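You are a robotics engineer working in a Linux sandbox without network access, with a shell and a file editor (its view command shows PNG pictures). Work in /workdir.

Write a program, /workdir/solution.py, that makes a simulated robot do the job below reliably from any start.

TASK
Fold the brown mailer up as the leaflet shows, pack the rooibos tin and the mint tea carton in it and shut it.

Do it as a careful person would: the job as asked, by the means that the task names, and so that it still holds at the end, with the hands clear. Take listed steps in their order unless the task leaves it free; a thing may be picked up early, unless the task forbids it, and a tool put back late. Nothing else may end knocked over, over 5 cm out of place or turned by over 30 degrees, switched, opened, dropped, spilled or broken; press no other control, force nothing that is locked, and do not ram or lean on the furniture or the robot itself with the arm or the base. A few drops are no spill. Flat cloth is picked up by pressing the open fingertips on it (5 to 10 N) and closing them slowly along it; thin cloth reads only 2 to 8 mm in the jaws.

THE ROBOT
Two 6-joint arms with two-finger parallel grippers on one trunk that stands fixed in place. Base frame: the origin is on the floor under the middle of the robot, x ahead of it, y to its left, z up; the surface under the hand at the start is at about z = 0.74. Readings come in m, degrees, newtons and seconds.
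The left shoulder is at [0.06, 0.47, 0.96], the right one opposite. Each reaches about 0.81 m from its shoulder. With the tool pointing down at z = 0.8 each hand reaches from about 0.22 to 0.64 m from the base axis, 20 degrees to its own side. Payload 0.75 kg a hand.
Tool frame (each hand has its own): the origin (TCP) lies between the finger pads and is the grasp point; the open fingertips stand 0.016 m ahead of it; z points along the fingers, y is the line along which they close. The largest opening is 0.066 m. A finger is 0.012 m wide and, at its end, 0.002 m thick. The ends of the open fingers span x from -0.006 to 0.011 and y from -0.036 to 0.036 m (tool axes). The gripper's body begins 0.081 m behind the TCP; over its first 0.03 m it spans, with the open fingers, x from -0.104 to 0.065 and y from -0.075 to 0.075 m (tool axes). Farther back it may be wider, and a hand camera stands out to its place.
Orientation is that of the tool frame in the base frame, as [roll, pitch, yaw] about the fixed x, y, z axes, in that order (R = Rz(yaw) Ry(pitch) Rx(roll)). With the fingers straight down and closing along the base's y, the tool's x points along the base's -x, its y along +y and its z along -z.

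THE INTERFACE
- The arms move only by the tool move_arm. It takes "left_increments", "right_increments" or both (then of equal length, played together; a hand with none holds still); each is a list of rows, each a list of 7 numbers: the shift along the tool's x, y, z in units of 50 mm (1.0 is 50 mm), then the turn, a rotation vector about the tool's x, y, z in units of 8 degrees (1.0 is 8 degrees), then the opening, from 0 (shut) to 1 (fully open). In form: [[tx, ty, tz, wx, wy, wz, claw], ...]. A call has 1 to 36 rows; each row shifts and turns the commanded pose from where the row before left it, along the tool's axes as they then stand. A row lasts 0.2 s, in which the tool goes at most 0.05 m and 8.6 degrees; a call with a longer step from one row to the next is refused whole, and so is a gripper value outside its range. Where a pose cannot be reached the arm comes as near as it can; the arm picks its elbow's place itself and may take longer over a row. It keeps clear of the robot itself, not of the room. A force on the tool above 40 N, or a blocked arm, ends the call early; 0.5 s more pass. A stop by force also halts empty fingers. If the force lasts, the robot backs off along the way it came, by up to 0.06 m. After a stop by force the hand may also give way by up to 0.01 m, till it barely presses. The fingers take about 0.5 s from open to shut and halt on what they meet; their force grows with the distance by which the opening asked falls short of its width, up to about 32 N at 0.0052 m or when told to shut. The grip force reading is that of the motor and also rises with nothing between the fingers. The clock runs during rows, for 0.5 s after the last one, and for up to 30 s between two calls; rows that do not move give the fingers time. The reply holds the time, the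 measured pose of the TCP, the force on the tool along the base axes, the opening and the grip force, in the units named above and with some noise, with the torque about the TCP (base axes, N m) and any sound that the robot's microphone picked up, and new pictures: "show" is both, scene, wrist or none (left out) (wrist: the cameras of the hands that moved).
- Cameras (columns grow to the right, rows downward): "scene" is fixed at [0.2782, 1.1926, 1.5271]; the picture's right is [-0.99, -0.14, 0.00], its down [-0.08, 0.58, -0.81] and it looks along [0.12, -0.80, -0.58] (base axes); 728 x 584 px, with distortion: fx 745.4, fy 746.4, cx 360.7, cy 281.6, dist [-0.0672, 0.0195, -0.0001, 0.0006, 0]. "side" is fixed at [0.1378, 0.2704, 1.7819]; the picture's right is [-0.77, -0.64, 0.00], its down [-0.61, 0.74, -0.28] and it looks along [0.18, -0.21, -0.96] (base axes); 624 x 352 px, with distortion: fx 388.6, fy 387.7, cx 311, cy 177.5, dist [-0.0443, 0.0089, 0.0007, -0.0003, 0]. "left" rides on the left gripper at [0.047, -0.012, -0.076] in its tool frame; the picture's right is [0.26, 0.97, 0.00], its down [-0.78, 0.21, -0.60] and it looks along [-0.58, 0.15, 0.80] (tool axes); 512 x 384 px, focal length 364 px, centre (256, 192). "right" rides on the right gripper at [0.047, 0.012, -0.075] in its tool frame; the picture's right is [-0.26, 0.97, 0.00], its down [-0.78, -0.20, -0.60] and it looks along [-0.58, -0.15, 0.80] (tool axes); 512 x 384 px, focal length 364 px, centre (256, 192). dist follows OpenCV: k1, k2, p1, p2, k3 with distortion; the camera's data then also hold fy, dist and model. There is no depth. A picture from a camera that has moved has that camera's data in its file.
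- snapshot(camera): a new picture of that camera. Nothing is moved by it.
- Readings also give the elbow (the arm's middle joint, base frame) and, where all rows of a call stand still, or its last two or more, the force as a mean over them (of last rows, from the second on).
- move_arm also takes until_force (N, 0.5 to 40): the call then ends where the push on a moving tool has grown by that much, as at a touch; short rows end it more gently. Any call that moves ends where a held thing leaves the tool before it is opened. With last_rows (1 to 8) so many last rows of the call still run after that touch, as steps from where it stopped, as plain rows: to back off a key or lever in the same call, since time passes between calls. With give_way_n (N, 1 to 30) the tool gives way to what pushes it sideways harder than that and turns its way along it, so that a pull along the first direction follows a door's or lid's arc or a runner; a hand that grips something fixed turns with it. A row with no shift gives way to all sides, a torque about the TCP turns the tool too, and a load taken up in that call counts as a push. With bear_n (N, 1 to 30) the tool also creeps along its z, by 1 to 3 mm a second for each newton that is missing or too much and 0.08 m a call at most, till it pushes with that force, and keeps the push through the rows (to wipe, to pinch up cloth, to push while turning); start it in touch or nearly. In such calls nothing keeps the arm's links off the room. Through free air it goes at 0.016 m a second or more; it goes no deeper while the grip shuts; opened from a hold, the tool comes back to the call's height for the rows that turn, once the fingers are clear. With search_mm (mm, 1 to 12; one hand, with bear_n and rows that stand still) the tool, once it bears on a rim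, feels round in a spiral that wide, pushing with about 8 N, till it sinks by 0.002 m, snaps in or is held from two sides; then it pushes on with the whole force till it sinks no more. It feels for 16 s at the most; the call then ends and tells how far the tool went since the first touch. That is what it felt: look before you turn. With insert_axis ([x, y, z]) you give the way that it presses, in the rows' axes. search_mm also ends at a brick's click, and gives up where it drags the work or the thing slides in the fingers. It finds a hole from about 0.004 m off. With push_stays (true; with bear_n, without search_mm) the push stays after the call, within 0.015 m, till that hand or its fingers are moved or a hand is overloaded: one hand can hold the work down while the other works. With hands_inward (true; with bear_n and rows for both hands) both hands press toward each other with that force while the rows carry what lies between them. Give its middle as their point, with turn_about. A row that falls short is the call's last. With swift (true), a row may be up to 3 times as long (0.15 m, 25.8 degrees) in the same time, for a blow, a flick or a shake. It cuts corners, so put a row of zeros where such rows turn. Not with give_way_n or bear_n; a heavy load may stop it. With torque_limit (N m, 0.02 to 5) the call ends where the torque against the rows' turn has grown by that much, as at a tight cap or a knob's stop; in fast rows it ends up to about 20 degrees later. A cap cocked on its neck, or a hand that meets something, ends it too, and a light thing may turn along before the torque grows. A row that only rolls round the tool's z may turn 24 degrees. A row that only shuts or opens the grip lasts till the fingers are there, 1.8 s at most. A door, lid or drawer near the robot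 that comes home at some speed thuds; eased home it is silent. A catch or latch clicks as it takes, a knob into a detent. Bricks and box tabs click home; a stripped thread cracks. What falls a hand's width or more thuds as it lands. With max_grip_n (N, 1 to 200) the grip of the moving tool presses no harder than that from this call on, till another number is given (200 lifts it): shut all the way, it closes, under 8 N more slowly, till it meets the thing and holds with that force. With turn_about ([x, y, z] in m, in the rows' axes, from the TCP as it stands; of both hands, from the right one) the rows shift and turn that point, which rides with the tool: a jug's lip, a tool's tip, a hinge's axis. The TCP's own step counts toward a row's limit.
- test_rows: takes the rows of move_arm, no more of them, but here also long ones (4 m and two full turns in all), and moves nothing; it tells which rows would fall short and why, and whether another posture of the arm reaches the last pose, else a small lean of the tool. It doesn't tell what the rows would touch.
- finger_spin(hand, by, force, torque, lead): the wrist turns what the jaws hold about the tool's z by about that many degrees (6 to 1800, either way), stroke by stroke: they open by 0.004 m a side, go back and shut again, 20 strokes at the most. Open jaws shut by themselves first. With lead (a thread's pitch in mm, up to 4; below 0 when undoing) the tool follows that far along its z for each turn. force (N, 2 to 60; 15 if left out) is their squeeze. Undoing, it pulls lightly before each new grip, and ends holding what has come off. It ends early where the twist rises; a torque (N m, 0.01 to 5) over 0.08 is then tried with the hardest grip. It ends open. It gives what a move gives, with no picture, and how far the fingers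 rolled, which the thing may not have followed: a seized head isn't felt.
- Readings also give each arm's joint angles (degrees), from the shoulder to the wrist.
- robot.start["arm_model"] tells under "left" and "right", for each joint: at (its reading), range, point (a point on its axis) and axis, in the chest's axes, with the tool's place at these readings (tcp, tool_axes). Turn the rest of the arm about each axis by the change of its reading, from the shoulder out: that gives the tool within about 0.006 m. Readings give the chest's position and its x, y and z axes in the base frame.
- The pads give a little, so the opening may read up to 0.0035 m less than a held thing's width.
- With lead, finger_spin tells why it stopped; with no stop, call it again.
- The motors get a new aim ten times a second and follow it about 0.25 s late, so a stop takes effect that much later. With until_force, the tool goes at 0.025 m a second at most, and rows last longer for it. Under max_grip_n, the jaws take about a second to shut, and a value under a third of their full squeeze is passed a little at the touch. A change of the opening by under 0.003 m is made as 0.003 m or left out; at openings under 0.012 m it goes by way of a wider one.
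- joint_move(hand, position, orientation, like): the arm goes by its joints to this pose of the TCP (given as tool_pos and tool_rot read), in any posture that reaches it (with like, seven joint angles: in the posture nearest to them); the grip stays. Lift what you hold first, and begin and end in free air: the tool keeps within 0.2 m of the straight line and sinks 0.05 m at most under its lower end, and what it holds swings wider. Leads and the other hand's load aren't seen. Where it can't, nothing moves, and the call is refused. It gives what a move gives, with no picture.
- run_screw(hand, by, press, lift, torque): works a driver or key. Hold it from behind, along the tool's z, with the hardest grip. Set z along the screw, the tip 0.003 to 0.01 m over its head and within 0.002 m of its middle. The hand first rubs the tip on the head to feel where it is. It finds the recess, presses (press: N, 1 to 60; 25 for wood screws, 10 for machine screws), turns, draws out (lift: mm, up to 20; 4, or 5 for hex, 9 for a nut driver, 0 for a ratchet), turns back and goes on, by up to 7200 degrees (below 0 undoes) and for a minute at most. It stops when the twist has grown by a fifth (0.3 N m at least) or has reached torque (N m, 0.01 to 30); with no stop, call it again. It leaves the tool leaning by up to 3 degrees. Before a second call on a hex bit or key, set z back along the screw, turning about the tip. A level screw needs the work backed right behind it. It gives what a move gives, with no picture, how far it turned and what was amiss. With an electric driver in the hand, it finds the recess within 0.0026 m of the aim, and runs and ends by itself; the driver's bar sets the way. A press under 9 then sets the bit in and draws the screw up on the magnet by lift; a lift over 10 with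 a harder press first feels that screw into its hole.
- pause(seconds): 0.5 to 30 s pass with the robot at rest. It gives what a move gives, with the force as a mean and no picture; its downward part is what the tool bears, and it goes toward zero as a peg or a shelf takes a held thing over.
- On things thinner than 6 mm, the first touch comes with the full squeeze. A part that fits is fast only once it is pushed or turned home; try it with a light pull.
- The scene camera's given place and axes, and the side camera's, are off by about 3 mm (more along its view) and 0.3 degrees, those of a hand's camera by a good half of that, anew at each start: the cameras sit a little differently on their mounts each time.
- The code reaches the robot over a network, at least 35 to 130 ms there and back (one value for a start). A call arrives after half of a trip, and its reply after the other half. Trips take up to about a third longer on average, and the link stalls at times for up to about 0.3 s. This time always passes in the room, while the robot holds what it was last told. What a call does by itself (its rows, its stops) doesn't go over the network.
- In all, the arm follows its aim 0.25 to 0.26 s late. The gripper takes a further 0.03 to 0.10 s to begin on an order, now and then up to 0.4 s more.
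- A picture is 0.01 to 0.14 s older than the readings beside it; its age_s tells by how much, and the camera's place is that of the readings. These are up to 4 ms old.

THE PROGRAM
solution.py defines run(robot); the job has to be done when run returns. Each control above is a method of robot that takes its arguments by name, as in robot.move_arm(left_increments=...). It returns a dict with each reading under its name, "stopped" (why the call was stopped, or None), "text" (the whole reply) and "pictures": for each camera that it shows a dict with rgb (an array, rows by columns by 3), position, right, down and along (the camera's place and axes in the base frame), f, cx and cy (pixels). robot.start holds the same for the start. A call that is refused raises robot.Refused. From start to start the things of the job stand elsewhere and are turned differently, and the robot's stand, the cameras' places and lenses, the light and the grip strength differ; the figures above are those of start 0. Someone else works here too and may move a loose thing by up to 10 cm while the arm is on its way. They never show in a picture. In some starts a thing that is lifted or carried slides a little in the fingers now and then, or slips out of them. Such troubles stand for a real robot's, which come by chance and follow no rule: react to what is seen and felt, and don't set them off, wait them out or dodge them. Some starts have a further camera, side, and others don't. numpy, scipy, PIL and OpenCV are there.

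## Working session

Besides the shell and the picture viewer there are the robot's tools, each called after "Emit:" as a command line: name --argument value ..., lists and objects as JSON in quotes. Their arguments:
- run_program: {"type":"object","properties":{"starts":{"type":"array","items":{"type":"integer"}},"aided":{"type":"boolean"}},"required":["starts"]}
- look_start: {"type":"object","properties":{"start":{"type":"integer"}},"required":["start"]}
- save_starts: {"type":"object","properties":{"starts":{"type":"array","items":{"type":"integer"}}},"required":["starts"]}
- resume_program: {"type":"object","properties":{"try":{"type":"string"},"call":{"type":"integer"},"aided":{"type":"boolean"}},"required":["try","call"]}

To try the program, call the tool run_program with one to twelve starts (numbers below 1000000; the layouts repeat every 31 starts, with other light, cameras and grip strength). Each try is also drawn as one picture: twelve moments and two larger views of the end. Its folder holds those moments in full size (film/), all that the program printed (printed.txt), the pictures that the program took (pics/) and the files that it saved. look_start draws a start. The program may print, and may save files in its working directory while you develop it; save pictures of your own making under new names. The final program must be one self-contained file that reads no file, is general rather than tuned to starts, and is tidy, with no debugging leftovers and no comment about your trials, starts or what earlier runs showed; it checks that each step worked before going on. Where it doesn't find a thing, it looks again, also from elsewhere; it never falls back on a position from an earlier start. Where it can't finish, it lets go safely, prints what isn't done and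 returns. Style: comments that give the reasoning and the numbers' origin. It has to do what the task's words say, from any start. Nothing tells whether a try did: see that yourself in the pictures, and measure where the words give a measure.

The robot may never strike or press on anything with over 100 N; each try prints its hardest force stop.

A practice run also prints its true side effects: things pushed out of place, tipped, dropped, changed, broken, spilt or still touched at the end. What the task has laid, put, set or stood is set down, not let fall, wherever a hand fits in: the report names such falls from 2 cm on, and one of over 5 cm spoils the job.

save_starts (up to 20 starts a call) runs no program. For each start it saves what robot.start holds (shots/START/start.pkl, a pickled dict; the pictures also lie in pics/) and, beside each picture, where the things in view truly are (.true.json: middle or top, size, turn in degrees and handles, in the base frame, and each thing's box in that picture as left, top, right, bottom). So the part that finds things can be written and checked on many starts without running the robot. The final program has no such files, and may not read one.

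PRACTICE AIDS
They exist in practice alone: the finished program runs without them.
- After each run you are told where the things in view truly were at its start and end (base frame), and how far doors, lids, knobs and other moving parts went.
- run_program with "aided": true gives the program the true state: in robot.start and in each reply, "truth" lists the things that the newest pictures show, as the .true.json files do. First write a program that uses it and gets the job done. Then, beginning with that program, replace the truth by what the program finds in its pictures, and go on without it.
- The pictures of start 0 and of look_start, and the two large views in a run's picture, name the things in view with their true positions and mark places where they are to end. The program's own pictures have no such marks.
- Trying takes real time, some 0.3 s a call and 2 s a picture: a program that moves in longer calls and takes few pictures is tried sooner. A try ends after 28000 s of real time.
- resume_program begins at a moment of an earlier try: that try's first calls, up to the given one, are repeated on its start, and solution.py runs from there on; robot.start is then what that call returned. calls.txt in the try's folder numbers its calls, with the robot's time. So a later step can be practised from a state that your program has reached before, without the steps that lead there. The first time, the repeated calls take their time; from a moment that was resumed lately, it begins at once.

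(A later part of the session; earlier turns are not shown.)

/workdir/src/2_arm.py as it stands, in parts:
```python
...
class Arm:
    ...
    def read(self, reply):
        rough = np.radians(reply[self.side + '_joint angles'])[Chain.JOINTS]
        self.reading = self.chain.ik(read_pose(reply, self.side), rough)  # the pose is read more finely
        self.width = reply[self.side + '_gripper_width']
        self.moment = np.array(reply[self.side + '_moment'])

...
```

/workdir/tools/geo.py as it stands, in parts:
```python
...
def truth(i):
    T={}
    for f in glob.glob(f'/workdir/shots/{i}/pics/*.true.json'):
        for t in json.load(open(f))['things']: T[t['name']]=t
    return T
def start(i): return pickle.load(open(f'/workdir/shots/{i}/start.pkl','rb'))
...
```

```bash
cd /workdir; cat dev/steps.py
```

```text
def PAD(w=.066,k=1): return np.array([.003,k*w/2,.0164])
def cs(a): return np.cos(np.radians(a)),np.sin(np.radians(a))
def card(**deg): return fold(np.radians([deg.get(n,deg.get(n[:-1],0)) for n in FLAPS]))
def level(az): return np.array([*cs(az),0])
SHOW='both'
class Hand:
    """One arm, spoken to in the box's frame as if it were the left one."""
    def __init__(s,b,h): s.b,s.h,s.a=b,h,b.arm[h]; s.S='L' if h=='left' else 'R'
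    def world(s,T): return s.b.W.box()@sided(s.h,T)
    def box(s,T): return sided(s.h,inv(s.b.W.box())@T)
    def vec(s,F): return np.asarray(F,float)*[1,sign(s.h),1]@s.b.W.box()[:3,:3].T
    @property
    def now(s): return s.box(s.a.now)
    @property
    def aim(s): return s.box(s.a.aim)
    def line(s,Ts,w=None,push=None,**kw):
        return s.a.line([s.world(T) for T in (Ts if isinstance(Ts,list) else [Ts])],None if w is None else w/.066,push=None if push is None else s.vec(push),**kw)
    def swing(s,T,w=None,**kw): return s.a.swing(s.world(T),None if w is None else w/.066,**kw)
    def stay(s,n=1,w=None,after=None): return s.a.stay(n,None if w is None else w/.066,after)
    def run(s,rows,tag='',**kw): return s.b.run(**{s.h:rows},tag=tag,**{'show':SHOW,**kw})
def press(H,T,force=20):
    H.run(H.line(T,push=-force*Z,after=H.line([shifted(T,Z*.006),T],v=.01)),'press')
def let_go(H,*Ts):
    H.run(H.line(list(Ts),after=H.line(H.aim,push=NONE)),'let go')
def pry_pose(edge,out,k,z,gap=.005,lean=8): return at(np.r_[edge,z]+level(out)*gap,tilt(out+180,lean,out-90*k),PAD(.066,k))
def pry(H,edge,out,k,r,top=45,force=7,lean=8,a0=0,lift=1.5):
    o=level(out); T=pry_pose(edge,out,k,0,-.004,lean)
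    rows=H.line([pry_pose(edge,out,k,z,.006,lean) for z in (.006,0)],.066,push=[NONE,-4*Z],v=.006)
    H.run(H.stay(2,after=H.line(T,push=-4*Z-o*force,v=.003,after=H.stay(1,after=rows))),'feel')
    d=(apply(H.now,PAD(.066,k))-np.r_[edge,0]); print('    edge at',(d*1e3).round(1)); T=pry_pose(edge,out,k,0,d@o-.001,lean)
    rows=H.line(T,push=-Z-o*force); c0,s0=cs(a0)
    for a in a0+np.r_[1,4,np.arange(9,top-a0+1,6)]:
        c,s=cs(a); rows=H.line(shifted(T,o*r*(c-c0)+Z*r*(s-s0)),push=-force*(o*c+Z*s)+np.interp(a-a0,[0,15],[1.5,lift])*(Z*c-o*s),after=rows)
    H.run(H.stay(10,after=rows),'pry')
    H.run(H.line([shifted(H.aim,o*.012),shifted(H.aim,o*.035)],push=NONE),'free')
def lid_grip(a,u,y,gam,eps,w,off=0):
    M=card(back=a)['lid']; (cg,sg),(ce,se)=cs(gam),cs(eps); n=M[:3,2]
    return at(apply(M,[.0565+u,y,-THICK/2-off]),frame(-(ce*(cg*M[:3,1]+sg*M[:3,0])+se*n),y=n*ce-se*M[:3,1]),PAD(w,-1))
WATCH=pose([0,.25,.12],tilt(-90,25,-90))
def watch(b,L,R,sigma=None,**deg):
    b.run(left=L.stay(2,after=L.swing(WATCH,.066)),right=R.stay(2,after=R.swing(WATCH,.066)),tag='watch',show='both'); see(b,**deg)
def see(b,loose=.006,**deg):
    b.W.loosen(loose,loose*400); b.W.expect(8,**deg); b.look(SIDES)
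    print('    est',' '.join(f'{n}={b.W.angle(n):.0f}' for n in FLAPS if abs(b.W.angle(n))>1.5))
def drag(H,T,to,force=12):
    """Press the card with both open fingertips at T and slide it until the box lies at the pose to."""
    b=H.b; press(H,T,force); A=H.world(T); D=to@inv(b.W.box()); E=D@A; way=unit(E[:3,3]-A[:3,3])
    b.run(**{H.h:H.a.line(E,push=force*(.4*way-Z),v=.012,turn=3)},tag='drag')
    b.W.x[b.W.BOX]=*to[:2,3],np.arctan2(to[1,0],to[0,0])
SWEEP=np.array([(72,-28,20,40),(41,-26,15,40),(43,-3,15,40),(41,13,16,40),(32,27,19,37),(18,37,28,30),(2,40,36,24),(-14,38,37,23)])
def ear_poses(b,wall):
    k=1 if wall=='back' else -1; lean=lambda dy:1/np.tan(np.radians(np.interp(dy,[18,41],[89,b.W.angle(wall)])))
    return lambda dy,n,z,slope,w=50:at(np.array([k*(56.5+z*lean(dy)-n+w/2),95+dy,z])/1e3,tilt(-90,90-(slope if k>0 else 40),-90),TIP)
def fold_ear(H,wall):
    b=H.b; P=ear_poses(b,wall); dy,n,z,slope=SWEEP[-1]
    H.run(H.line([P(*p) for p in SWEEP[:2]],.05,v=.015),'behind')
    H.run(H.line([P(*p) for p in SWEEP[2:5]],v=.006),'sweep')
    H.run(H.line([P(*p) for p in SWEEP[5:]],v=.006),'sweep')
    rows=None
    for t in np.linspace(1,0,8)[1:]: rows=H.line(P(dy,n*t,z,slope,50*t),.05*t,after=rows)
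    H.run(H.stay(15,after=rows),'pinch')
    H.run(H.line([P(10,36,z,slope,60),P(70,36,z+10,slope+8,60)],v=.015,after=H.line(P(dy,36,z,slope,60),.06,v=.002)),'out')
HOLD=at([-.012,.02,.003],tilt(0,0,180),TIP)
def hold(H,T,force=24):
    press(H,T,force)
    for _ in range(2):
        m=H.a.now[:3,0]@H.a.moment; print('    lever',round(m,2))
        if abs(m)<.4: break
        H.b.run(**{H.h:H.a.stay(1,after=H.a.line(H.a.aim@pose(TIP,rv(X,m/.8))@pose(-TIP)))},tag='level')
def up(T,z=.05,y=0,x=0): return shifted(T,np.array([x,y,z]))
ROLL=np.array([(0,20,45,0,-100,0),(15,33,45,0,-100,0),(30,43,45,0,-105,0),(48,52,36,3,-130,0),(68,62,25,9,-160,24),(84,76,20,17,-180,56),(90,95,18,27,-180,56),(91,120,15,35,-180,48),(91,145,10,38,-180,33),(91,165,6,38,-180,19),(91,180,3,38,-180,8.4)])
def roll_pose(a,psi,lean,pitch,yaw,w,x=.03):
    M=card(outer=a,top=psi/3,inner=psi*2/3)['innerL']; c,s=cs(max(a+psi,65)); off=np.interp(a+psi,[100,185,230],[.0052,.003,.0016])
    p=apply(M,[x,.2286,0])+np.array([0,off*s-.017*c,-off*c-.017*s]); R=rv(X,-lean)@tilt(0,pitch,yaw)
    return at(p,R,PAD(w/1e3,-np.sign(R[1,1])))
ROLL_HOLD=at([-.005,.042,.003],tilt(-90,14,180),TIP)
def leave(H): H.run(H.swing(WATCH,.066,after=H.line([H.aim,up(H.aim,.075),up(H.aim,.1,.1)],push=NONE)),'leave')
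def lift(H,z=.02): H.run(H.line([H.aim,up(H.aim,z)],push=NONE),'lift')
def come(H,T,w): H.run(H.line(up(T,.03),after=H.line(up(T,.085),after=H.swing(up(T,.1,.1),w))),'come')
def ears(H):
    b=H.b; P=ear_poses(b,'front'); H.run(H.swing(up(P(*SWEEP[0]),.03),.05),'over'); fold_ear(H,'front')
    P=ear_poses(b,'back'); H.run(H.line([up(P(*SWEEP[0]),.03,.02)]),'over'); fold_ear(H,'back')
    H.run(H.swing(WATCH,.066),'watch')
def bend(a):
    N=.42*np.radians(.45*a)/.084; c,s=cs(a); P=min(12,N*s/max(-c,1e-3))
    return N*np.array([-s,0,c])-P*np.array([c,0,s])
def back_wall(L,R):
    b=L.b; edge=(.186,.1413); T=at([.17,.03,.003],tilt(-90,12,90),TIP)
    b.run(**{L.h:L.swing(pry_pose(edge,90,1,.03),.066),R.h:R.swing(up(T),0)},show='both',tag='over')
    press(R,T)
    pry(L,edge,90,1,.0543,52)
    Hd=at([-.01,0,.003],tilt(0,0,180),TIP); T=lid_grip(0,.095,.165,0,35,.066,-.008)
    b.run(**{L.h:L.swing(up(T,.08,.03,-.02),after=L.line(up(L.aim,.05,.04,-.04))),R.h:R.swing(up(Hd,.04),.066,after=R.line([R.aim,up(R.aim,.06,.02,-.02)],push=NONE))},tag='turn',show='both')
    see(b,**{'wing'+L.S:28}); press(R,Hd)
    L.run(L.line([T],v=.015),'behind')
    L.run(L.line([lid_grip(0,.09,.125,0,35,.066,-.005),lid_grip(0,.086,.102,0,35,.066,-.005)],v=.008),'under')
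    K=np.array([(0,.086,.102,0,35,.066),(15,.084,.087,15,33,.066),(30,.084,.08,22,24,.05),(45,.084,.079,25,14,.03),(60,.084,.079,25,6,.016),(80,.084,.079,25,0,.014)])
    P=lambda a:[np.interp(a,K[:,0],K[:,i]) for i in range(6)]
    for a0,a1 in ((3,30),(33,80)):
        rows=None
        for a in np.arange(a0,a1+1,3): rows=L.line(lid_grip(*P(a)),P(a)[5],after=rows,v=.008,push=card(back=a)['back'][:3,2]*np.interp(a,[0,20,40,80],[0,1.8,1.8,3.5]))
        L.run(rows,f'a{a1}')
    G=lambda a,w=THICK,y=.079:lid_grip(a,.084,y,25+3*max(a-110,0)/36,np.interp(a,[110,130,146],[0,-8,-18]),w)
    L.run(L.line(G(84,.014),push=bend(84)*X),'up'); L.run(L.stay(2,0,after=L.line(G(84),0)),'grasp')
    L.run(L.line(G(86),push=bend(86)),'down')
    R.run(R.swing(WATCH,after=R.line([R.aim,up(R.aim,.03),up(R.aim,.08,.22,-.01)],push=NONE)),'leave')
    for A in ((90,95,100,105,110),(115,120,125,130),(134,138,142,145,147)):
        L.run(L.line([G(a) for a in A],push=[bend(a) for a in A]),f'a{A[-1]}')
    for _ in range(3): L.run(L.stay(30),'wait')
    A=np.arange(140,89,-10); L.run(L.line([G(a) for a in A],push=[bend(a)*max(.3,(a-88)/58) for a in A]),'back')
    L.run(L.stay(2,.04,after=L.line(L.aim,push=NONE)),'open')
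    L.run(L.line(L.aim@pose([0,0,-.08])),'out')
    b.run(**{L.h:L.swing(WATCH,.066),R.h:R.stay(1)},tag='watch',show='both'); see(b,**{'back':85,'wing'+L.S:3,'lid':0})
def front_wall(L,R):
    b=L.b; Hd=at([.034,.042,.003],tilt(0,20,180),TIP); mid=at([-.027,.025,.003],tilt(-90,28,90),[-.003,0,.0164]); edge=(-.119,.04)
    R.run(R.line([up(mid,.06,.03,-.008),up(mid,.02,0,-.008)],.03,after=R.swing(up(mid,.1,.18,-.05))),'over')
    drag(R,up(mid,0,0,-.008),pose([.44,0,TABLE]))
    b.run(**{R.h:R.line([R.aim,up(R.aim,.02)],push=NONE),L.h:L.line(pry_pose(edge,180,1,.05),after=L.swing(up(pry_pose(edge,180,1,.08),0,.12)))},tag='over',show='both'); see(b)
    press(R,mid,20)
    pry(L,edge,180,1,.0625,52,10.5,lift=4)
    front_wall2(L,R)
def front_wall2(L,R):
    b=L.b; Hd=at([.034,.042,.003],tilt(0,20,180),TIP)
    b.run(**{L.h:L.line(up(L.aim,.04,.1)),R.h:R.line([R.aim,up(R.aim,.03,.01),up(R.aim,.09,.2,-.04)],push=NONE)},tag='aside'); watch(b,L,R,front=15,back=None)
    come(R,Hd,.066); press(R,Hd,20); L.run(L.swing(up(front_pose(12,.066),.06,.04),.012),'over')
    P=front_pose
    def F(a): c,s=cs(a); N=.42*np.radians(max(.45*a,15))/.048; return N*np.array([s,0,c])+np.interp(a,[70,125,150],[0,.7,.5])*N*np.array([c,0,-s])
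    L.run(L.line([P(10,.07),P(14,.052),P(28)],v=.012),'under')
    for A in ((36,44,52,60,68,76,84,92),(100,108,116,124),(130,136,142,146,150)): L.run(L.line([P(a) for a in A],push=[F(a) for a in A]),f'a{A[-1]}')
    for _ in range(3): L.run(L.stay(30),'wait')
    A=(140,128,116,104,92,80); L.run(L.line([P(a) for a in A],push=[F(a)*max(0,a-90)/62 for a in A]),'back')
    L.run(L.line([up(L.aim,.02,0,-.015),up(L.aim,.08,.04,-.015)]),'up'); lift(R,.075)
    watch(b,L,R,front=86,back=None)
def against(p,n,R,w):
    """The pose in which the fingertips' end just touches, at p, a face with the normal n."""
    m=n@R; return at(p+n*(.0048*abs(m[0])+(w/2+.0033)*abs(m[1])),R,TIP)
def front_pose(a,r=.048):
    lean=np.interp(a,[40,110],[0,25]); M=card(front=a)['front']; R=rv(X,-lean)@tilt(0,np.interp(a,[30,90],[35,42]),-lean)
    if a<30: return at(apply(M,[-.0565-r,.07,-THICK/2]),R,[-.0017,0,.0164])
    return against(apply(M,[-.0565-r,.07,-THICK/2]),-M[:3,2],R,.012)
def all_ears(L,R):
    b=L.b; come(R,HOLD,.066); drag(R,HOLD,pose([.41,0,TABLE]),15)
    b.run(**{R.h:R.line([R.aim,up(R.aim,.02)],push=NONE),L.h:L.stay(1)},tag='off',show='both'); see(b); hold(R,HOLD)
    ears(L); leave(R); watch(b,L,R,fearL=98,bearL=98,front=None,back=None); come(L,HOLD,.066); hold(L,HOLD)
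    ears(R); b.W.expect(3,fearR=98,bearR=98,back=84)
    lift(L); L.run(L.line(up(ROLL_HOLD,.02),0),'shift'); press(L,ROLL_HOLD,22)
def roll(H):
    b=H.b; edge=(-.012,.2286); H.run(H.swing(pry_pose(edge,90,-1,.03),.066),'over'); see(H.b)
    pry(H,edge,90,-1,.067,57); see(H.b,.002,**{'inner'+H.S:14,'top'+H.S:5})
    T=roll_pose(*ROLL[0]); H.run(H.line([up(T,.004,.025),up(T,0,.008),T],v=.008,after=H.swing(up(T,.05,.04),0)),'under')
    for i,j in ((0,4),(4,6),(6,8),(8,10)):
        rows=None
        for t in np.arange(i,j,.25)+.25:
            k=[np.interp(t,np.arange(len(ROLL)),c) for c in ROLL.T]; rows=H.line(roll_pose(*k),k[5]/1e3 if t!=9.75 else .012,after=rows,v=.008)
        H.run(rows,f'roll{j}')
    H.run(H.stay(10),'pinch')
EDGE=np.array([.0078,0,.0164])
RAISE=np.array([(0,20,15,50),(15,33,17,50),(30,43,20,52),(48,47,28,60),(68,47,37,70),(88,47,45,78),(91,70,48,80)])
def raise_pose(a,psi,d,lean,x=-.01):
    R=tilt(-90,lean,-90); c,s=cs(max(a+psi,110-lean)); n=np.array([0,s,-c])
    return at(apply(card(outer=a,top=psi/4,inner=psi*3/4)['innerL'],[x,.2286,0])-d/1e3*np.array([0,c,s])+n*(THICK/2+.0048*abs(n@R[:,0])),R,TIP)
def ridge_pose(y,z,lean=80,x=-.01): return at([x,y,z],tilt(-90,lean,-90),EDGE)
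def push_pose(psi,r=.048,x=-.01):
    M=card(outer=91,top=60,inner=psi-61)['innerL']
    return against(apply(M,[x,.1681+r,-THICK/2]),-M[:3,2],tilt(90,np.interp(psi,[110,170],[14,27]),180),0)

CAGE=np.array([(134,98,28,14,66),(90,92,26,16,66),(70,78,24,21,66),(64,64,20,27,66),(58,61,17,31,46),(57,46,15,35,46),(69,35,10,38,32),(80,30,6,38,19),(90,29,3,38,9)])
def cage_pose(y,z,lean,pitch,w,x=.03): return at([x,y/1e3,z/1e3],rv(X,-lean)@tilt(0,pitch,180+np.interp(z,[78,98],[0,22])),PAD(w/1e3,1))
def key(K,t): return [np.interp(t,np.arange(len(K)),c) for c in K.T]
def side(H,O):
    b=H.b; edge=(-.012,.2286); H.run(H.swing(pry_pose(edge,90,-1,.03),.066),'over'); see(H.b)
    pry(H,edge,90,-1,.067,57); see(H.b,.002,**{'inner'+H.S:14,'top'+H.S:5})
    T=roll_pose(*ROLL[0],x=-.005); H.run(H.line([up(T,.004,.025),up(T,0,.008),T],v=.008,after=H.swing(up(T,.05,.04),0)),'under')
    K=lambda t:raise_pose(*key(RAISE,t))
    rows=H.line([roll_pose(*key(ROLL,t),x=-.005) for t in np.arange(0,2,.25)+.25],v=.008)
    H.run(H.line([K(t) for t in np.arange(2,3,.25)+.25],v=.008,after=rows),'raise3')
    for i,j in ((3,5),(5,6)):
        H.run(H.line([K(t) for t in np.arange(i,j,.25)+.25],.062,v=.008),f'raise{j}')
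    for y,z,fy,fz in ((.083,.0715,3,6),(.082,.071,6,10),(.080,.070,8,14),(.079,.068,6,18)):
        H.run(H.stay(3,after=H.line(ridge_pose(y,z),push=np.array([0,-fy,-fz]))),f'ridge{fz}')
    H.run(H.stay(15),'wait')
    H.run(H.line([H.aim,up(H.aim,.02,.01),up(H.aim,.035,.05),up(H.aim,.035,.095)],push=NONE,v=.012),'off')
    T=cage_pose(*CAGE[0]); H.run(H.line(T,after=H.swing(up(T,.01,.03),.066),v=.01),'cage')
    for i,j in ((0,3),(3,4),(4,6)):
        rows=None
        for t in np.arange(i,j,.25)+.25: k=key(CAGE,t); rows=H.line(cage_pose(*k),k[4]/1e3,after=rows,v=.008)
        H.run(rows,f'roll{j}')
    H.run(H.line(cage_pose(76,33,6,38,30)),'centre')
    H.run(H.stay(6,0),'pinch'); T=cage_pose(90,33,3,38,9)
    for f in (0,8,14):
        H.run(H.stay(3,after=H.line(T,push=Z*f)),f'up{f}')
        if H.a.width<.0105: break
    H.run(H.line(T,push=-Z*10),'down')
    O.run(O.line([O.aim,up(O.aim,.02,.005),up(O.aim,.08,.03),up(O.aim,.11,.12)],push=NONE),'leave'); n=0
    for lean in range(-3,-22,-3):
        r=H.run(H.stay(2,after=H.line(cage_pose(90,33,lean,38,9))),f'lean{lean}'); n+=r.get('heard','').count('click')
        if n>=2: break
    H.run(H.stay(2,after=H.line(cage_pose(90,33,lean-9,38,9),turn=3)),'home')
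    H.run(H.stay(4,.035,after=H.line(H.aim,push=NONE)),'open')
    H.run(H.line([H.aim@pose([0,0,-.06]),up(H.aim@pose([0,0,-.07]),.03,.06)]),'out')
```

```bash
cd /workdir; cat dev/shut.py dev/e33.py; echo ----; cat dev/e25.py; echo ----; cat dev/e30.py; echo ---; cat dev/e31.py dev/e32.py dev/e29.py
```

```text
GRASP=at([0,0,.005],tilt(0,12,180),TIP)
def flat(x,y,yaw,z=TABLE): return pose([x,y,z],rv(Z,yaw))
def take(H,P,width):
    a=H.a; b=H.b; T=P@GRASP
    b.run(**{H.h:a.stay(1,after=a.line(up(T,.04),after=a.swing(up(T,.12),1)))},tag='above',show=SHOW)
    b.run(**{H.h:a.line(T,v=.012)},tag='down'); b.run(**{H.h:a.stay(7,0)},tag='grip',max_grip_n=15)
    b.run(**{H.h:a.line([up(T,.01),up(T,.095)])},tag='raise',show=SHOW)
def pack(H,width):
    T=up(GRASP,.003,.032,.002)
    H.run(H.stay(1,after=H.line([up(T,.092,.1,-.035),up(T,.092,0,-.012)],after=H.swing(up(T,.095,.23,-.04)))),'carry')
    H.run(H.line(T,push=-3*Z,v=.004,after=H.line([up(T,.06,0,-.003),up(T,.012)],v=.012)),'lower')
    H.run(H.stay(4,width+.007,after=H.line(H.aim,push=NONE)),'open',max_grip_n=200)
    H.run(H.line([up(T,.03),up(T,.09,0,-.012)]),'out')
ON_GOODS=at([-.014,0,.021],tilt(0,12,180),TIP)
WAY_IN=[at([x,y,z],tilt(0,p,180),TIP) for x,y,z,p in ((-.03,.14,.1,28),(-.025,0,.085,28),(-.015,0,.045,19))]
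def tuck_grip(t,a=0,out=0):
    M=card(back=90,lid=a,tuck=t)['tuck']; R=frame(-Y-.2*M[:3,0],x=M[:3,0])
    return at(apply(M,[.2292+.032,.058,0])-out*R[:,2],R,TIP)
def crease_tuck(H):
    a=H.b.W.angle('back')-90+H.b.W.angle('lid')
    H.run(H.line(tuck_grip(0,a),v=.015,after=H.swing(tuck_grip(0,a,.075),.05)),'straddle')
    H.run(H.stay(4,0),'grasp')
    for A in ((8,16,24,32,40),(48,56,64,72,80),(88,96,104,110)):
        H.run(H.line([tuck_grip(t,a) for t in A]),f't{A[-1]}')
    H.run(H.stay(10),'wait')
    H.run(H.stay(3,.03,after=H.line([tuck_grip(t,a) for t in (100,90,80,70,62)])),'back')
    H.run(H.line([tuck_grip(62,a,.125)]),'out')
WING=np.array([(75,-26),(43,-24),(44,0),(42,19),(33,31),(18,39),(2,41),(-16,38)])
def wing_pose(dy,n,w=50,a=0): return at(np.array([56.5-48*cs(90-a)[0]-n+w/2,87+dy,113])/1e3,tilt(-90,78,-90),TIP)
def fold_wing(H):
    a=H.b.W.angle('back')-90+H.b.W.angle('lid'); P=lambda dy,n,w=50:wing_pose(dy,n,w,a); dy,n=WING[-1]
    H.run(H.line(P(*WING[1]),v=.015,after=H.swing(up(P(*WING[0]),.01,.015),.05)),'behind')
    H.run(H.line([P(*p) for p in WING[2:5]],v=.006),'sweep')
    H.run(H.line([P(*p) for p in WING[5:]],v=.006),'sweep')
    rows=None
    for t in np.linspace(1,0,8)[1:]: rows=H.line(P(dy,n*t,50*t),.05*t,after=rows)
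    H.run(H.stay(15,after=rows),'pinch')
    H.run(H.line([P(10,36,60),up(P(75,36,60),.01)],v=.015,after=H.line(P(dy,36,60),.06,v=.002)),'out')
BACKSTOP=at([.0635,.035,.04],tilt(-116,68,-116),TIP)
def tuck_push(a,t,s=.022,gap=0,yaw=0):
    M=card(back=90,lid=a,tuck=t)['tuck']; R=tilt(0,np.interp(a+t,[95,165],[16,48]),yaw); n=-M[:3,2]
    return at(apply(M,[.2292+s,-.012,-THICK/2-gap])+n*.0048*abs(n@R[:,0]),R,TIP)
def tuck_force(a,t,s=.022):
    """The force at the fingertips that holds the lid at a and the tuck at t."""
    M=card(back=90,lid=a,tuck=t)['tuck']; c,sn=cs(t)
    N=max(.17*(t-60)/55/s,1); f=(np.clip(.24*(a-41)/29,0,.26)-N*(s+.1097*c))/(.1097*sn)
    return N*M[:3,2]+f*M[:3,0]
CLOSE=np.array([(41,62),(42,80),(44,96),(47,108),(52,115),(60,115),(67,113),(72,110),(76,107)])
def onto_goods(H,inside=False): H.run(H.line(WAY_IN[1:],after=None if inside else H.swing(WAY_IN[0],.066),w=.066),'come'); hold(H,ON_GOODS,16)
def off_goods(H): H.run(H.swing(WATCH,after=H.line([H.aim]+WAY_IN[::-1],push=NONE)),'leave')
def lean_lid(H):
    b=H.b; a=b.W.angle('lid'); t=b.W.angle('tuck')
    P=lambda a,gap=0:at(apply(card(back=90,lid=a,tuck=t+4)['tuck'],[.2292+.006,0,-THICK/2-.002])+Z*gap,tilt(0,16,180),TIP)
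    H.run(H.line(P(a,.014),after=H.swing(up(P(a,.025),.0,.16),.066)),'over')
    H.run(H.line([P(k) for k in np.linspace(a,40,8)],push=-3.5*Z,v=.008),'lean')
    H.run(H.stay(20,after=H.line([P(k) for k in np.linspace(40,71,7)],push=-3*Z,v=.008)),'lean')
    H.run(H.line([P(60),P(50),P(41),P(38,.02)],push=[-2*Z,-Z,NONE,NONE],v=.012),'back')
BACKSTOP=at([.064,0,.038],rv(X,-40)@tilt(0,-15,0),TIP)
CLOSE=np.array([(42,62),(43,80),(45,96),(49,108),(54,113),(61,113),(68,111)])
def corner_grip(a,t,s=.03,u=.02):
    M=card(back=90,lid=a,tuck=t); p,q=apply(M['tuck'],[.2292+s,0,-THICK/2]),apply(M['lid'],[.2292-u,0,-THICK/2])
    N=max(.17*(t-60)/55/s,0); F=N*M['tuck'][:3,2]+(np.clip(.24*(a-35)/35,0,.26)-N*(s+.1097*cs(t)[0]))/(.1097-u)*M['lid'][:3,2]
    R=frame(np.cross(Y,q-p),x=Y)
    return at((p+q)/2+.008*Y,R@rv(Y,-np.interp(a+t,[104,150],[15,5])),TIP),np.linalg.norm(p-q),F
def lid_press(a,pitch,u=.02): return at(apply(card(back=90,lid=a)['lid'],[.2292-u,0,-THICK/2]),tilt(0,pitch,-90),PAD(.05,1))
def shut_lid(H,O):
    b=H.b; S=BACKSTOP; T,w,F=corner_grip(*CLOSE[0])
    b.run(**{O.h:O.stay(2),H.h:H.stay(2,after=H.swing(up(T,.04),w))},tag='turn',show=SHOW); see(b,.005,lid=42,tuck=61)
    K=CLOSE.astype(float); K[0]=b.W.angle('lid'),b.W.angle('tuck'); T,w,F=corner_grip(*K[0])
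    b.run(**{O.h:O.line([up(S,0,.01,.012),S],v=.01,after=O.swing(up(S,.03,.12,.025),.066)),H.h:H.line([up(T,.012),T],w,v=.008)},tag='stations',show=SHOW); d=np.zeros(3)
    for i in range(len(K)-1):
        rows=back=None
        for u in i+np.arange(1,5)/4:
            T,w,F=corner_grip(*key(K,u)); rows=H.line(shifted(T,d),w,push=.7*F,after=rows); back=O.line(S,push=-X*np.clip(.7*F[0],1,4),after=back)
        b.run(**{H.h:H.stay(1,after=rows),O.h:back},tag=f'close{K[i+1]}',show=SHOW)
        e=(apply(T,TIP)-apply(H.now,TIP))*[1,0,1]; d=np.clip(d+.7*e,-.02,.02); print('   ',(e*1e3).round())
    b.run(**{H.h:H.line([lid_press(71,35),lid_press(74,20)],.05,push=-3*Z,v=.006),O.h:O.line(S,push=NONE)},tag='release',show=SHOW)
    H.run(H.line([lid_press(k,p) for k,p in ((78,15),(82,10),(86,8),(90,8))],push=[-Z*f for f in (4,5,6,7)],v=.006),'press')
    H.run(H.stay(15,after=H.line(lid_press(92,8),push=-Z*10)),'home')
    b.run(**{H.h:H.swing(WATCH,.066,after=H.line([H.aim,up(H.aim,.05)],push=NONE,v=.01)),O.h:O.swing(WATCH,after=O.line([up(S,0,.01,.012),up(S,.03,.12,.025)]))},tag='off',show=SHOW)
def shelf(a,r=.048):
    R=rv(X,-np.interp(a,[40,100],[0,20]))@tilt(0,np.interp(a,[20,100],[54,50]),90)
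    return at(apply(card(front=a)['front'],[-.0565-r,.07,-THICK/2]),R,PAD(.066,-np.sign(R[0,1])))
def front_wall(L,R):
    b=L.b; Hd=at([.0355,.042,.003],tilt(0,18.5,180),TIP); a=b.W.angle('back')
    G=lambda a,w=THICK:lid_grip(a,.084,.079,25,0,w); T=up(shelf(6),0,0,-.026)
    b.run(**{R.h:R.line(G(a,.04),v=.015,after=R.swing(G(a,.04)@pose([0,0,-.08]),.04)),L.h:L.line(T,after=L.swing(up(T,.06,.03,.01),.066))},tag='stations',show=SHOW)
    rows=None
    for w in (.03,.02,.012): rows=R.line(G(a,w),w,after=rows)
    R.run(R.stay(2,after=R.line(G(a),0,after=rows)),'grasp')
    b.run(**{R.h:R.stay(1,after=R.line([G(k) for k in np.linspace(a,63,6)[1:]])),L.h:L.stay(1)},tag='tip',show=SHOW)
    L.run(L.line(shelf(6),v=.008),'under')
    R.run(R.stay(2,.04,after=R.line([G(k) for k in (66,69,72,76,80)])),'down')
    R.run(R.swing(WATCH,.066,after=R.line(R.aim@pose([0,0,-.09]))),"out")
    come(R,Hd,.066); press(R,Hd,22)
    def F(a): c,s=cs(a); N=.42*np.radians(max(.45*a,15))/.048; return N*np.array([s,0,c])+np.interp(a,[70,125,150],[0,.7,.5])*N*np.array([c,0,-s])
    for A in ((14,22,30,36,44,52),(60,68,76,84,92),(100,108,116,124),(130,136,142,146,150)): L.run(L.line([shelf(a) for a in A],push=[F(a) for a in A]),f'a{A[-1]}')
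    for _ in range(3): L.run(L.stay(30),'wait')
    A=(140,128,116,104,92,80); L.run(L.line([shelf(a) for a in A],push=[F(a)*max(0,a-90)/62 for a in A]),'back')
    L.run(L.line([up(L.aim,.02,0,-.015),up(L.aim,.08,.04,-.015)]),'up'); lift(R,.075)
    watch(b,L,R,front=86,back=None)
def job(b):
    L,R=Hand(b,'left'),Hand(b,'right')
    front_wall(L,R)
----
def job(b):
    L,R=Hand(b,'left'),Hand(b,'right')
    front_wall2(L,R); all_ears(L,R); side(R,L)
    watch(b,L,R,outerR=90,topR=90,innerR=90,fearR=90,bearR=90,front=None,back=None)
    come(R,ROLL_HOLD,0); press(R,ROLL_HOLD,22); side(L,R)
    watch(b,L,R,outerL=90,topL=90,innerL=90,fearL=90,bearL=90,front=None,back=None)
----
def job(b):
    L,R=Hand(b,'left'),Hand(b,'right'); b.W.expect(.5,topR=90,topL=90,innerL=90,innerR=90,outerL=90,outerR=90,front=90,back=90,fearL=90,fearR=90,bearL=90,bearR=90)
    T=at([-.005,0,.003],tilt(0,8,180),TIP); R.run(R.line([up(T,.1,0,-.03),up(T,.06,0,-.01),up(T,.03)],after=R.swing(up(T,.11,.15,-.06))),'come'); drag(R,T,pose([.39,0,TABLE]),15)
    off_goods(R); see(b,lid=0)
    take(L,flat(.378,.31,-57),.05); pack(L,.05); off_goods(L)
    take(R,flat(.396,-.294,-148),.046); pack(R,.046); see(b,.003)
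    onto_goods(R); crease_tuck(L); see(b,.002,tuck=62,lid=None); fold_wing(L)
    L.run(L.swing(WATCH,.066),'watch'); off_goods(R); see(b,.003,wingL=98,tuck=None,lid=None)
---
def job(b):
    L,R=Hand(b,'left'),Hand(b,'right')
    shut_lid(L,R); see(b,lid=90,tuck=90)
def job(b):
    L,R=Hand(b,'left'),Hand(b,'right'); P=lambda a,gap=0:tuck_push(a,61,.008,gap,180)
    b.run(left=L.line(P(18,.012)),right=R.swing(at([0,.165,.085],tilt(-90,25,-90),TIP)),tag='over',show='both')
    for a,f in ((28,2),(35,3),(40,4),(45,5),(50,7),(55,9)):
        b.run(left=L.stay(3,after=L.line(P(a),push=-f*Z,v=.006)),right=R.stay(1),tag=f'a{a}',show='both')
def job(b):
    front_wall(Hand(b,'left'),Hand(b,'right'))
```

```bash
cd /workdir; for f in tools/env2.py tools/mk.py tools/dry.py tools/o.sh tools/pics.py tools/last.sh tools/mont.py tools/geo.py; do echo "## $f"; cat $f; done; ls runs | tail -5; ls runs/074*; cat runs/074*/out.txt | head -50; cat tmp/s1.py
```

```text
## tools/env2.py
import sys,glob,pickle,time; sys.path.insert(0,'/workdir/tools')
for f in sorted(glob.glob('/workdir/src/[1-6]_*.py')): exec(compile(open(f).read(),f,'exec'))
from geo import truth,start
np.set_printoptions(precision=3,suppress=True,linewidth=200)
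def load(run): return pickle.load(open(glob.glob(f'/workdir/runs/{run}*')[0]+'/log.pkl','rb'))
def mkviews(W,r,tints,names=None):
    return [View(n,p,tints,*((W.chain[n].ik(read_pose(r,n),np.radians(r[n+'_joint angles'])[Chain.JOINTS]),r[n+'_gripper_width']) if n in SIDES else ())) for n,p in r['pictures'].items() if names is None or n in names]
TRUE={'front wall':'front','back wall':'back','lid':'lid','lid flap':'tuck','tuck flap':'tuck'}
for _s in SIDES: TRUE.update({f'{_s} front ear':_s+' front ear',f'{_s} back ear':_s+' back ear',f'{_s} lid wing':_s+' wing',f'{_s} outer wall':_s+' outer',f'{_s} wall top':_s+' top',f'{_s} inner wall':_s+' inner'})
def true_angles(r): return {TRUE[t['name'][13:]]:t['now'] for t in r.get('truth',[]) if 'now' in t and t['name'][13:] in TRUE}
def true_pose(r):
    m={t['name']:t for t in r.get('truth',[])}.get('brown mailer')
    return None if m is None else np.array([*m['centre'][:2],np.radians(m['yaw']+90)])
def overlay(W,v,zoom=1.,x=None,gamma=.8):
    im=cv2.resize((255*(v.picture['rgb'][...,::-1]/255.)**gamma).astype(np.uint8),None,fx=zoom,fy=zoom,interpolation=cv2.INTER_CUBIC)
    P,k,u,n=W.edges(v,W.x if x is None else x); e,ok=v.find_edges(u,n,3)
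    for p,g in zip(u,ok&(abs(e)<1.3)): cv2.circle(im,tuple(np.int32(((p+.5)*zoom-.5)*8)),8,(0,255,0) if g else (0,0,255),-1,cv2.LINE_AA,3)
    return im
def sheet(ims,cols=3,path='/workdir/tmp/v.png'):
    h,w=ims[0].shape[:2]; ims=[cv2.resize(i,(w,h),interpolation=cv2.INTER_AREA) for i in ims]; ims+=[ims[0]*0]*(-len(ims)%cols); cv2.imwrite(path,np.vstack([np.hstack(ims[i:i+cols]) for i in range(0,len(ims),cols)]))
## tools/mk.py
# usage: mk.py script[,script..] [try call]  -> solution.py (dev build, optional embedded state for resume)
import sys,pickle,glob
import numpy as np
src=''.join(open(f'/workdir/dev/{f}.py').read()+'\n' for f in ('base','kin','card','sight','ctl','devrun'))
st=None; arm=None
if len(sys.argv)>2:
    R=glob.glob(f'/workdir/runs/{sys.argv[2]}*')[0]
    L=pickle.load(open(R+'/log.pkl','rb')); st=[l for l in L if l.get('n')==int(sys.argv[3])][-1]['state']
    arm=pickle.load(open(f"/workdir/shots/{int(R.split('start')[1].split('_')[0])%31}/start.pkl",'rb'))['arm_model']
open('/workdir/solution.py','w').write(src+f'STATE={st!r}\nARM={arm!r}\n'+''.join(open(f'/workdir/dev/{f}.py').read()+'\n' for f in sys.argv[1].split(',')))
## tools/dry.py
# dry run of solution.py against a perfect fake robot: catches reach / clearance / syntax errors. usage: dry.py try call
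import sys,pickle,glob,numpy as np,os
os.chdir('/workdir/tmp'); G={}; exec(open('/workdir/solution.py').read(),G)
L=pickle.load(open(glob.glob(f'/workdir/runs/{sys.argv[1]}*')[0]+'/log.pkl','rb')); r0=[l for l in L if l.get('n')==int(sys.argv[2])][-1]['r']
Bot=G['Bot']
def run(s,left=None,right=None,tag='',**kw):
    plans={h:list(p) for h,p in (('left',left),('right',right)) if p}; n=max(map(len,plans.values())); s.check(plans,n,tag)
    for h,p in plans.items():
        a=s.arm[h]; Q=np.degrees([x[0] for x in p]); jump=np.abs(np.diff(np.vstack([np.degrees(a.q),Q]),axis=0)).max(); a.poses(p); a.qm=a.q.copy(); a.width=max(a.grip*.066,.002)
        S=s.W.panels(); best=(9,'')
        for q,g,_ in p:
            P=G['apply'](a.chain.fk(q+a.off),G['hand_points'](g*.066,G['sign'](h)))
            for n,M in S.items():
                u=G['apply'](G['inv'](M),P); N,c=G['SIDES_OF'][n]; d=np.hypot(np.maximum((u[:,:2]@N.T-c).max(1),0),u[:,2]); best=min(best,(d.min(),n+('*' if d.argmin()<128 else '')))
        print(tag,h[0],len(p),'q',*Q[-1].round().astype(int),'|q5| %.0f jump %.0f'%(np.abs(Q[:,4]).min(),jump),best[1],round(best[0]*1e3))
    return s.r
Bot.run=run; Bot.look=lambda s,*a,**k:None; Bot.note=lambda s:None; Bot.settle=lambda s,*a,**k:None
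class R: start=r0
G['job'](Bot(R))
## tools/o.sh
R=$(sh /workdir/tools/last.sh); echo $R; awk '{i=index($0,"| T "); if(i>0){h=substr($0,1,i); n=split(substr($0,i+4),a," "); o=""; p=a[1]" "a[2]" "a[3]; if(p!=pp)o=" T "p; pp=p; for(k=4;k<=n;k++){split(a[k],kv,"="); d=kv[2]-L[kv[1]]; if(d>1.5||d<-1.5||kv[2]==""){o=o" "a[k]; L[kv[1]]=kv[2]}} print h o} else print}' $R/out.txt | cut -c1-${2:-200} | tail -n ${1:-80}
## tools/pics.py
# usage: pics.py n:cam[,n:cam...] [cols] [zoom]  -> tmp/v.png from the latest run's log (cam l,r,s; s is cropped round the box)
import sys,pickle,glob,cv2,numpy as np
R=sorted(glob.glob('/workdir/runs/*/log.pkl'),key=lambda p:__import__('os').path.getmtime(p))[-1] if len(sys.argv)<5 else glob.glob(f'/workdir/runs/{sys.argv[4]}*/log.pkl')[0]
L={l['n']:l for l in pickle.load(open(R,'rb'))}; ims=[]; cols=int(sys.argv[2]) if len(sys.argv)>2 else 3; z=float(sys.argv[3]) if len(sys.argv)>3 else .8
for it in sys.argv[1].split(','):
    n,c=it.split(':'); l=L[int(n)]; p=l['r']['pictures'][dict(l='left',r='right',s='scene',d='side')[c]]; im=p['rgb'][...,::-1]
    if c in 'sd':
        x=pickle.loads(l['state'])['w']['x']; d=np.array([x[36]+.02,x[37],.8])-p['position']; u=np.array([d@p['right'],d@p['down']])/(d@p['along'])*p['f']+[p['cx'],p['cy']]
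        im=cv2.getRectSubPix(np.ascontiguousarray(im),(256,192),(float(u[0]),float(u[1])))
    im=cv2.resize((255*(im/255.)**.75).astype(np.uint8),(int(512*z),int(384*z)),interpolation=cv2.INTER_CUBIC); cv2.putText(im,f"{it} {l['tag']}",(4,14),0,.5,(0,255,255),1); ims.append(im)
ims+=[ims[0]*0]*(-len(ims)%cols); cv2.imwrite('/workdir/tmp/v.png',np.vstack([np.hstack(ims[i:i+cols]) for i in range(0,len(ims),cols)]))
## tools/last.sh
ls -d /workdir/runs/* | tail -1
## tools/mont.py
import sys, cv2, numpy as np
def mont(files, cols, out, w=None, labels=None):
    ims=[cv2.imread(f) if isinstance(f,str) else f for f in files]
    if w is None: w=ims[0].shape[1]
    h=max(int(i.shape[0]*w/i.shape[1]) for i in ims if i is not None)
    T=[]
    for k,i in enumerate(ims):
        t=np.zeros((h,w,3),np.uint8)
        if i is not None:
            r=cv2.resize(i,(w,int(i.shape[0]*w/i.shape[1])),interpolation=cv2.INTER_AREA if w<i.shape[1] else cv2.INTER_CUBIC); t[:r.shape[0]]=r
        if labels: cv2.putText(t,str(labels[k]),(5,18),0,0.55,(0,255,255),2)
        T.append(t)
    while len(T)%cols: T.append(np.zeros((h,w,3),np.uint8))
    cv2.imwrite(out,np.vstack([np.hstack(T[i:i+cols]) for i in range(0,len(T),cols)]))
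if __name__=='__main__':
    mont(sys.argv[4:],int(sys.argv[2]),sys.argv[1],int(sys.argv[3]),[f.split('/')[-1][:-4] for f in sys.argv[4:]])
## tools/geo.py
import json,glob,pickle,numpy as np,cv2
def truth(i):
    T={}
    for f in glob.glob(f'/workdir/shots/{i}/pics/*.true.json'):
        for t in json.load(open(f))['things']: T[t['name']]=t
    return T
def start(i): return pickle.load(open(f'/workdir/shots/{i}/start.pkl','rb'))
def project(c,P):
    P=np.asarray(P,float); Q=(P-np.array(c['position']))@np.array([c['right'],c['down'],c['along']]).T
    x=Q[...,0]/Q[...,2]; y=Q[...,1]/Q[...,2]
    if 'dist' in c:
        k1,k2,p1,p2,k3=c['dist']; r=np.minimum(x*x+y*y,2); g=1+k1*r+k2*r*r+k3*r**3
        x,y=x*g+2*p1*x*y+p2*(r+2*x*x),y*g+p1*(r+2*y*y)+2*p2*x*y
    u=np.stack([x*c['f']+c['cx'],y*c.get('fy',c['f'])+c['cy']],-1)
    u[Q[...,2]<=0]=-1e4
    return u
def rect(c,x0,x1,y0,y1,res,z=0.743,pose=(0,0,0)):
    X,Y=np.meshgrid(np.arange(x1,x0,-res),np.arange(y1,y0,-res),indexing='ij')
    a=pose[2]
    P=np.stack([pose[0]+X*np.cos(a)-Y*np.sin(a),pose[1]+X*np.sin(a)+Y*np.cos(a),X*0+z],-1)
    u=project(c,P).astype(np.float32)-0.5
    return cv2.remap(c['rgb'][...,::-1].copy(),u[...,0],u[...,1],cv2.INTER_CUBIC)
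070_start18
071_start18
072_start18
073_start18
074_start18
calls.txt
film
film.png
log.pkl
out.txt
pics
printed.txt
solution.py
#37 stations l -121 73 42 e 4 0 0 F -1 7 4 w66 | #37 stations r 51 -94 93 e 1 2 1 F -9 -4 4 w40 | T 451 4 -2 back=81 bearR=-17
#38 grasp r 70 -94 92 e 2 1 3 F -12 -4 6 w2 | T 453 5 -2 back=80 bearR=-17 lid=2
#39 tip l -121 73 42 e 3 0 1 F 2 -7 -7 w66 | #39 tip r 99 -94 84 e 3 1 4 F -14 -4 5 w2 | T 457 4 -2 TILT9 back=74 bearR=-13
#40 under l -95 73 41 e 3 0 0 F -5 7 5 w66 | T 458 4 -2 TILT9 back=74 bearR=-13
#41 down r 73 -95 88 e 1 0 -1 F 12 4 -8 w40 | T 457 4 -2 TILT4 back=82 bearR=-12
#42 out r 0 -250 120 e 0 0 0 F 11 3 -4 w66 | T 458 4 -2 TILT4 back=82 bearL=-14 bearR=-12
#43 come r 27 -42 50 e 0 0 2 F 2 2 4 w66 | T 458 4 -2 TILT4 back=82 bearR=-12
#44 press r 25 -43 18 e -2 -1 1 F 1 0 20 w66 | T 457 3 -2 back=82 bearR=-12 front=11
#45 a52 l -79 75 72 e 1 -1 -2 F 0 -10 -11 w66 | T 457 3 -2 back=82 bearR=-12 front=46
#46 a92 l -44 84 83 e 4 1 0 F 0 -7 -6 w66 | T 457 3 -3 back=82 bearR=-12 front=89 wingL=3
#47 a124 l -24 88 63 e -2 3 -12 F -9 6 7 w66 | T 457 3 -3 back=82 bearL=-14 bearR=-12 front=121 wingL=3
#48 a150 l -13 86 57 e -6 1 -3 F 2 -1 2 w65 stopped in row 5 (right hand): the force on the tool passed |   ODD {'stops so far': '1, the hardest at 40 N', 'stopped in row 5 (right hand)': 'the force on the tool passed its limit at 40 N (the readings are from after the stop); the commanded pose is now the measured one'}
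T 459 1 -3 back=82 bearL=-14 bearR=-12 fearL=-11 fearR=-11 front=140 wingL=3
EXC Failed('stopped: stopped in row 5 (right hand): the force on the tool passed its limit at 40 N (the readings are from after the stop); the commanded pose is now the measured one') ['job:708', 'front_wall:701', 'run:503', 'run:428']
exec(open('/workdir/tools/env2.py').read())
for s in range(31):
    r=start(s); T=truth(s); m=T['brown mailer']; tp=np.array([*m['centre'][:2],np.radians(m['yaw']+90)]); out=''
    for names in (('scene',),('scene','side')):
        W=World(r); tints={}; V=mkviews(W,r,tints); t0=time.time()
        for v in V:
            if v.name in SIDES: W.fit_mount(v)
        F=[v for v in V if v.name in names]; W.find_blank(F); ok=W.look(F)
        out+=f" {ok!s:5} {W.mismatch(F,W.x):.2f} {((W.x[36:39]-tp)*[1e3,1e3,57.3]).round().astype(int)} {time.time()-t0:.0f}s"
    for n in GOODS:
        out+=' |'
        for v in F:
            q,P=W.find_goods(v,n); out+=f' {q:.2f}'+('' if P is None else f':{np.linalg.norm(P[:2,3]-T[n]["centre"][:2])*1e3:.0f}')
    print(s,out,flush=True)
```

View /workdir/start0/pics/000_scene.png

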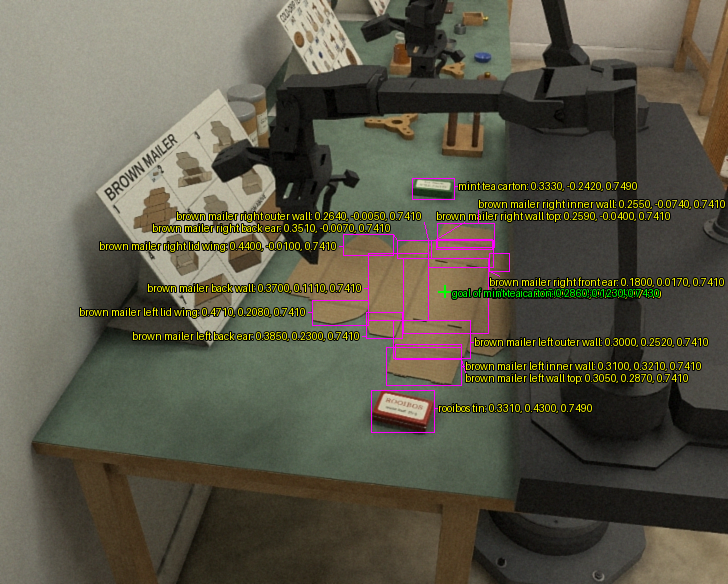

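```bash
cd /workdir; grep -h "left the tool" runs/05*/out.txt | cut -c1-420 | head -3; grep -l snapshot dev/*.py; grep -h snapshot dev/*.py | cut -c1-200 | head -3
cat > tmp/lay.py <<'E'
exec(open('/workdir/tools/env2.py').read())
for s in range(31):
    T=truth(s); m=T['brown mailer']; f=lambda t,d=0:f"{t['centre'][0]*1e3:4.0f} {t['centre'][1]*1e3:4.0f} {t['yaw']+d:4.0f}"
    print(s,f(m,90),'|',f(T['rooibos tin']),'|',f(T['mint tea carton']),'side' in start(s)['pictures'])
print(start(0).keys()); print(start(0)['arm_model']['left']['range'])
E
python3 tmp/lay.py; sed -n 1,30p runs/072*/calls.txt | cut -c1-150 | head -5; cat runs/074*/printed.txt | head
```

```text
#110 roll7 r 20 -87 46 e 2 3 6 F 1 0 1 w20 stopped in row 4 (right hand): the held thing left the tool;|   ODD {'stopped in row 4 (right hand)': 'the held thing left the tool; the commanded pose is now the measured one'}
EXC Failed('stopped: stopped in row 4 (right hand): the held thing left the tool; the commanded pose is now the measured one') ['job:653', 'run:500', 'run:425']
0  282  124   -8 |  331  430  171 |  333 -242   -3 True
1  319  -58  -15 |  275  240   85 |  474 -326   26 True
2  322  -33   29 |  361  340   55 |  502 -291   86 True
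3  276  -98  -28 |  405  172  -31 |  392 -418  130 True
4  312  -30  -23 |  482  321 -158 |  253 -307 -173 True
5  319  -59    4 |  387  291   49 |  462 -340   59 True
6  307   -7   17 |  368  352   49 |  287 -315  172 True
7  330   35  -28 |  230  249   11 |  245 -286   89 True
8  336  -42  -26 |  239  307   78 |  342 -293   42 True
9  299   -2    8 |  412  345   14 |  445 -300  177 True
10  374  -91   21 |  345  251   -3 |  341 -385  109 True
11  354   94    7 |  331  455 -171 |  400 -228  -47 True
12  324 -135  -34 |  475  134  116 |  320 -421  -47 True
13  292    3  -14 |  378  350   60 |  375 -289  169 True
14  298   42  -31 |  253  346  160 |  378 -339 -125 True
15  375 -126  -12 |  425  180   27 |  453 -420  146 True
16  327  -76   15 |  401  263  117 |  439 -484   57 True
17  361   -8   33 |  352  271  124 |  422 -300 -146 True
18  304   -7    2 |  378  310  -57 |  396 -294   32 True
19  344 -124  -20 |  310  145 -112 |  455 -421  -29 True
20  354  120   21 |  436  439   22 |  393 -224   28 True
21  324  -55   -6 |  338  246 -173 |  456 -327  -73 True
22  292  -39   18 |  452  313 -122 |  443 -437   72 True
23  354    8    2 |  506  273 -129 |  276 -292  -69 True
24  327  -25  -30 |  235  390  -20 |  335 -406 -157 True
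25  325  105  -18 |  403  470 -167 |  332 -321   45 True
26  360 -132   -8 |  296  188    3 |  542 -437 -166 True
27  271    2   25 |  294  313  172 |  477 -262  -79 True
28  295  -32    2 |  349  355 -101 |  440 -235 -109 True
29  305   89  -24 |  305  388  151 |  328 -229   -1 True
30  377 -146  -13 |  321  265   64 |  473 -399 -134 True
dict_keys(['stopped', 'text', 'clock', 'left_tool_pos', 'left_tool_rot', 'left_contact_force', 'left_moment', 'left_gripper_width', 'left_grasp_force', 'left_joint angles', 'left_elbow', 'right_tool_pos', 'right_tool_rot', 'right_contact_force', 'right_moment', 'right_gripper_width', 'right_grasp_force', 'right_joint angles', 'right_elbow', 'chest position', 'chest axes', 'pictures', 'arm_model'])
[[-175.0, 175.0], [-104.0, 70.0], [0.0, 0.0], [2.0, 178.0], [-175.0, 175.0], [-105.0, 126.0], [-175.0, 175.0]]
1 2.7 s move_arm
2 6.9 s move_arm
3 9.6 s move_arm
4 12.3 s move_arm
5 15.7 s move_arm
```

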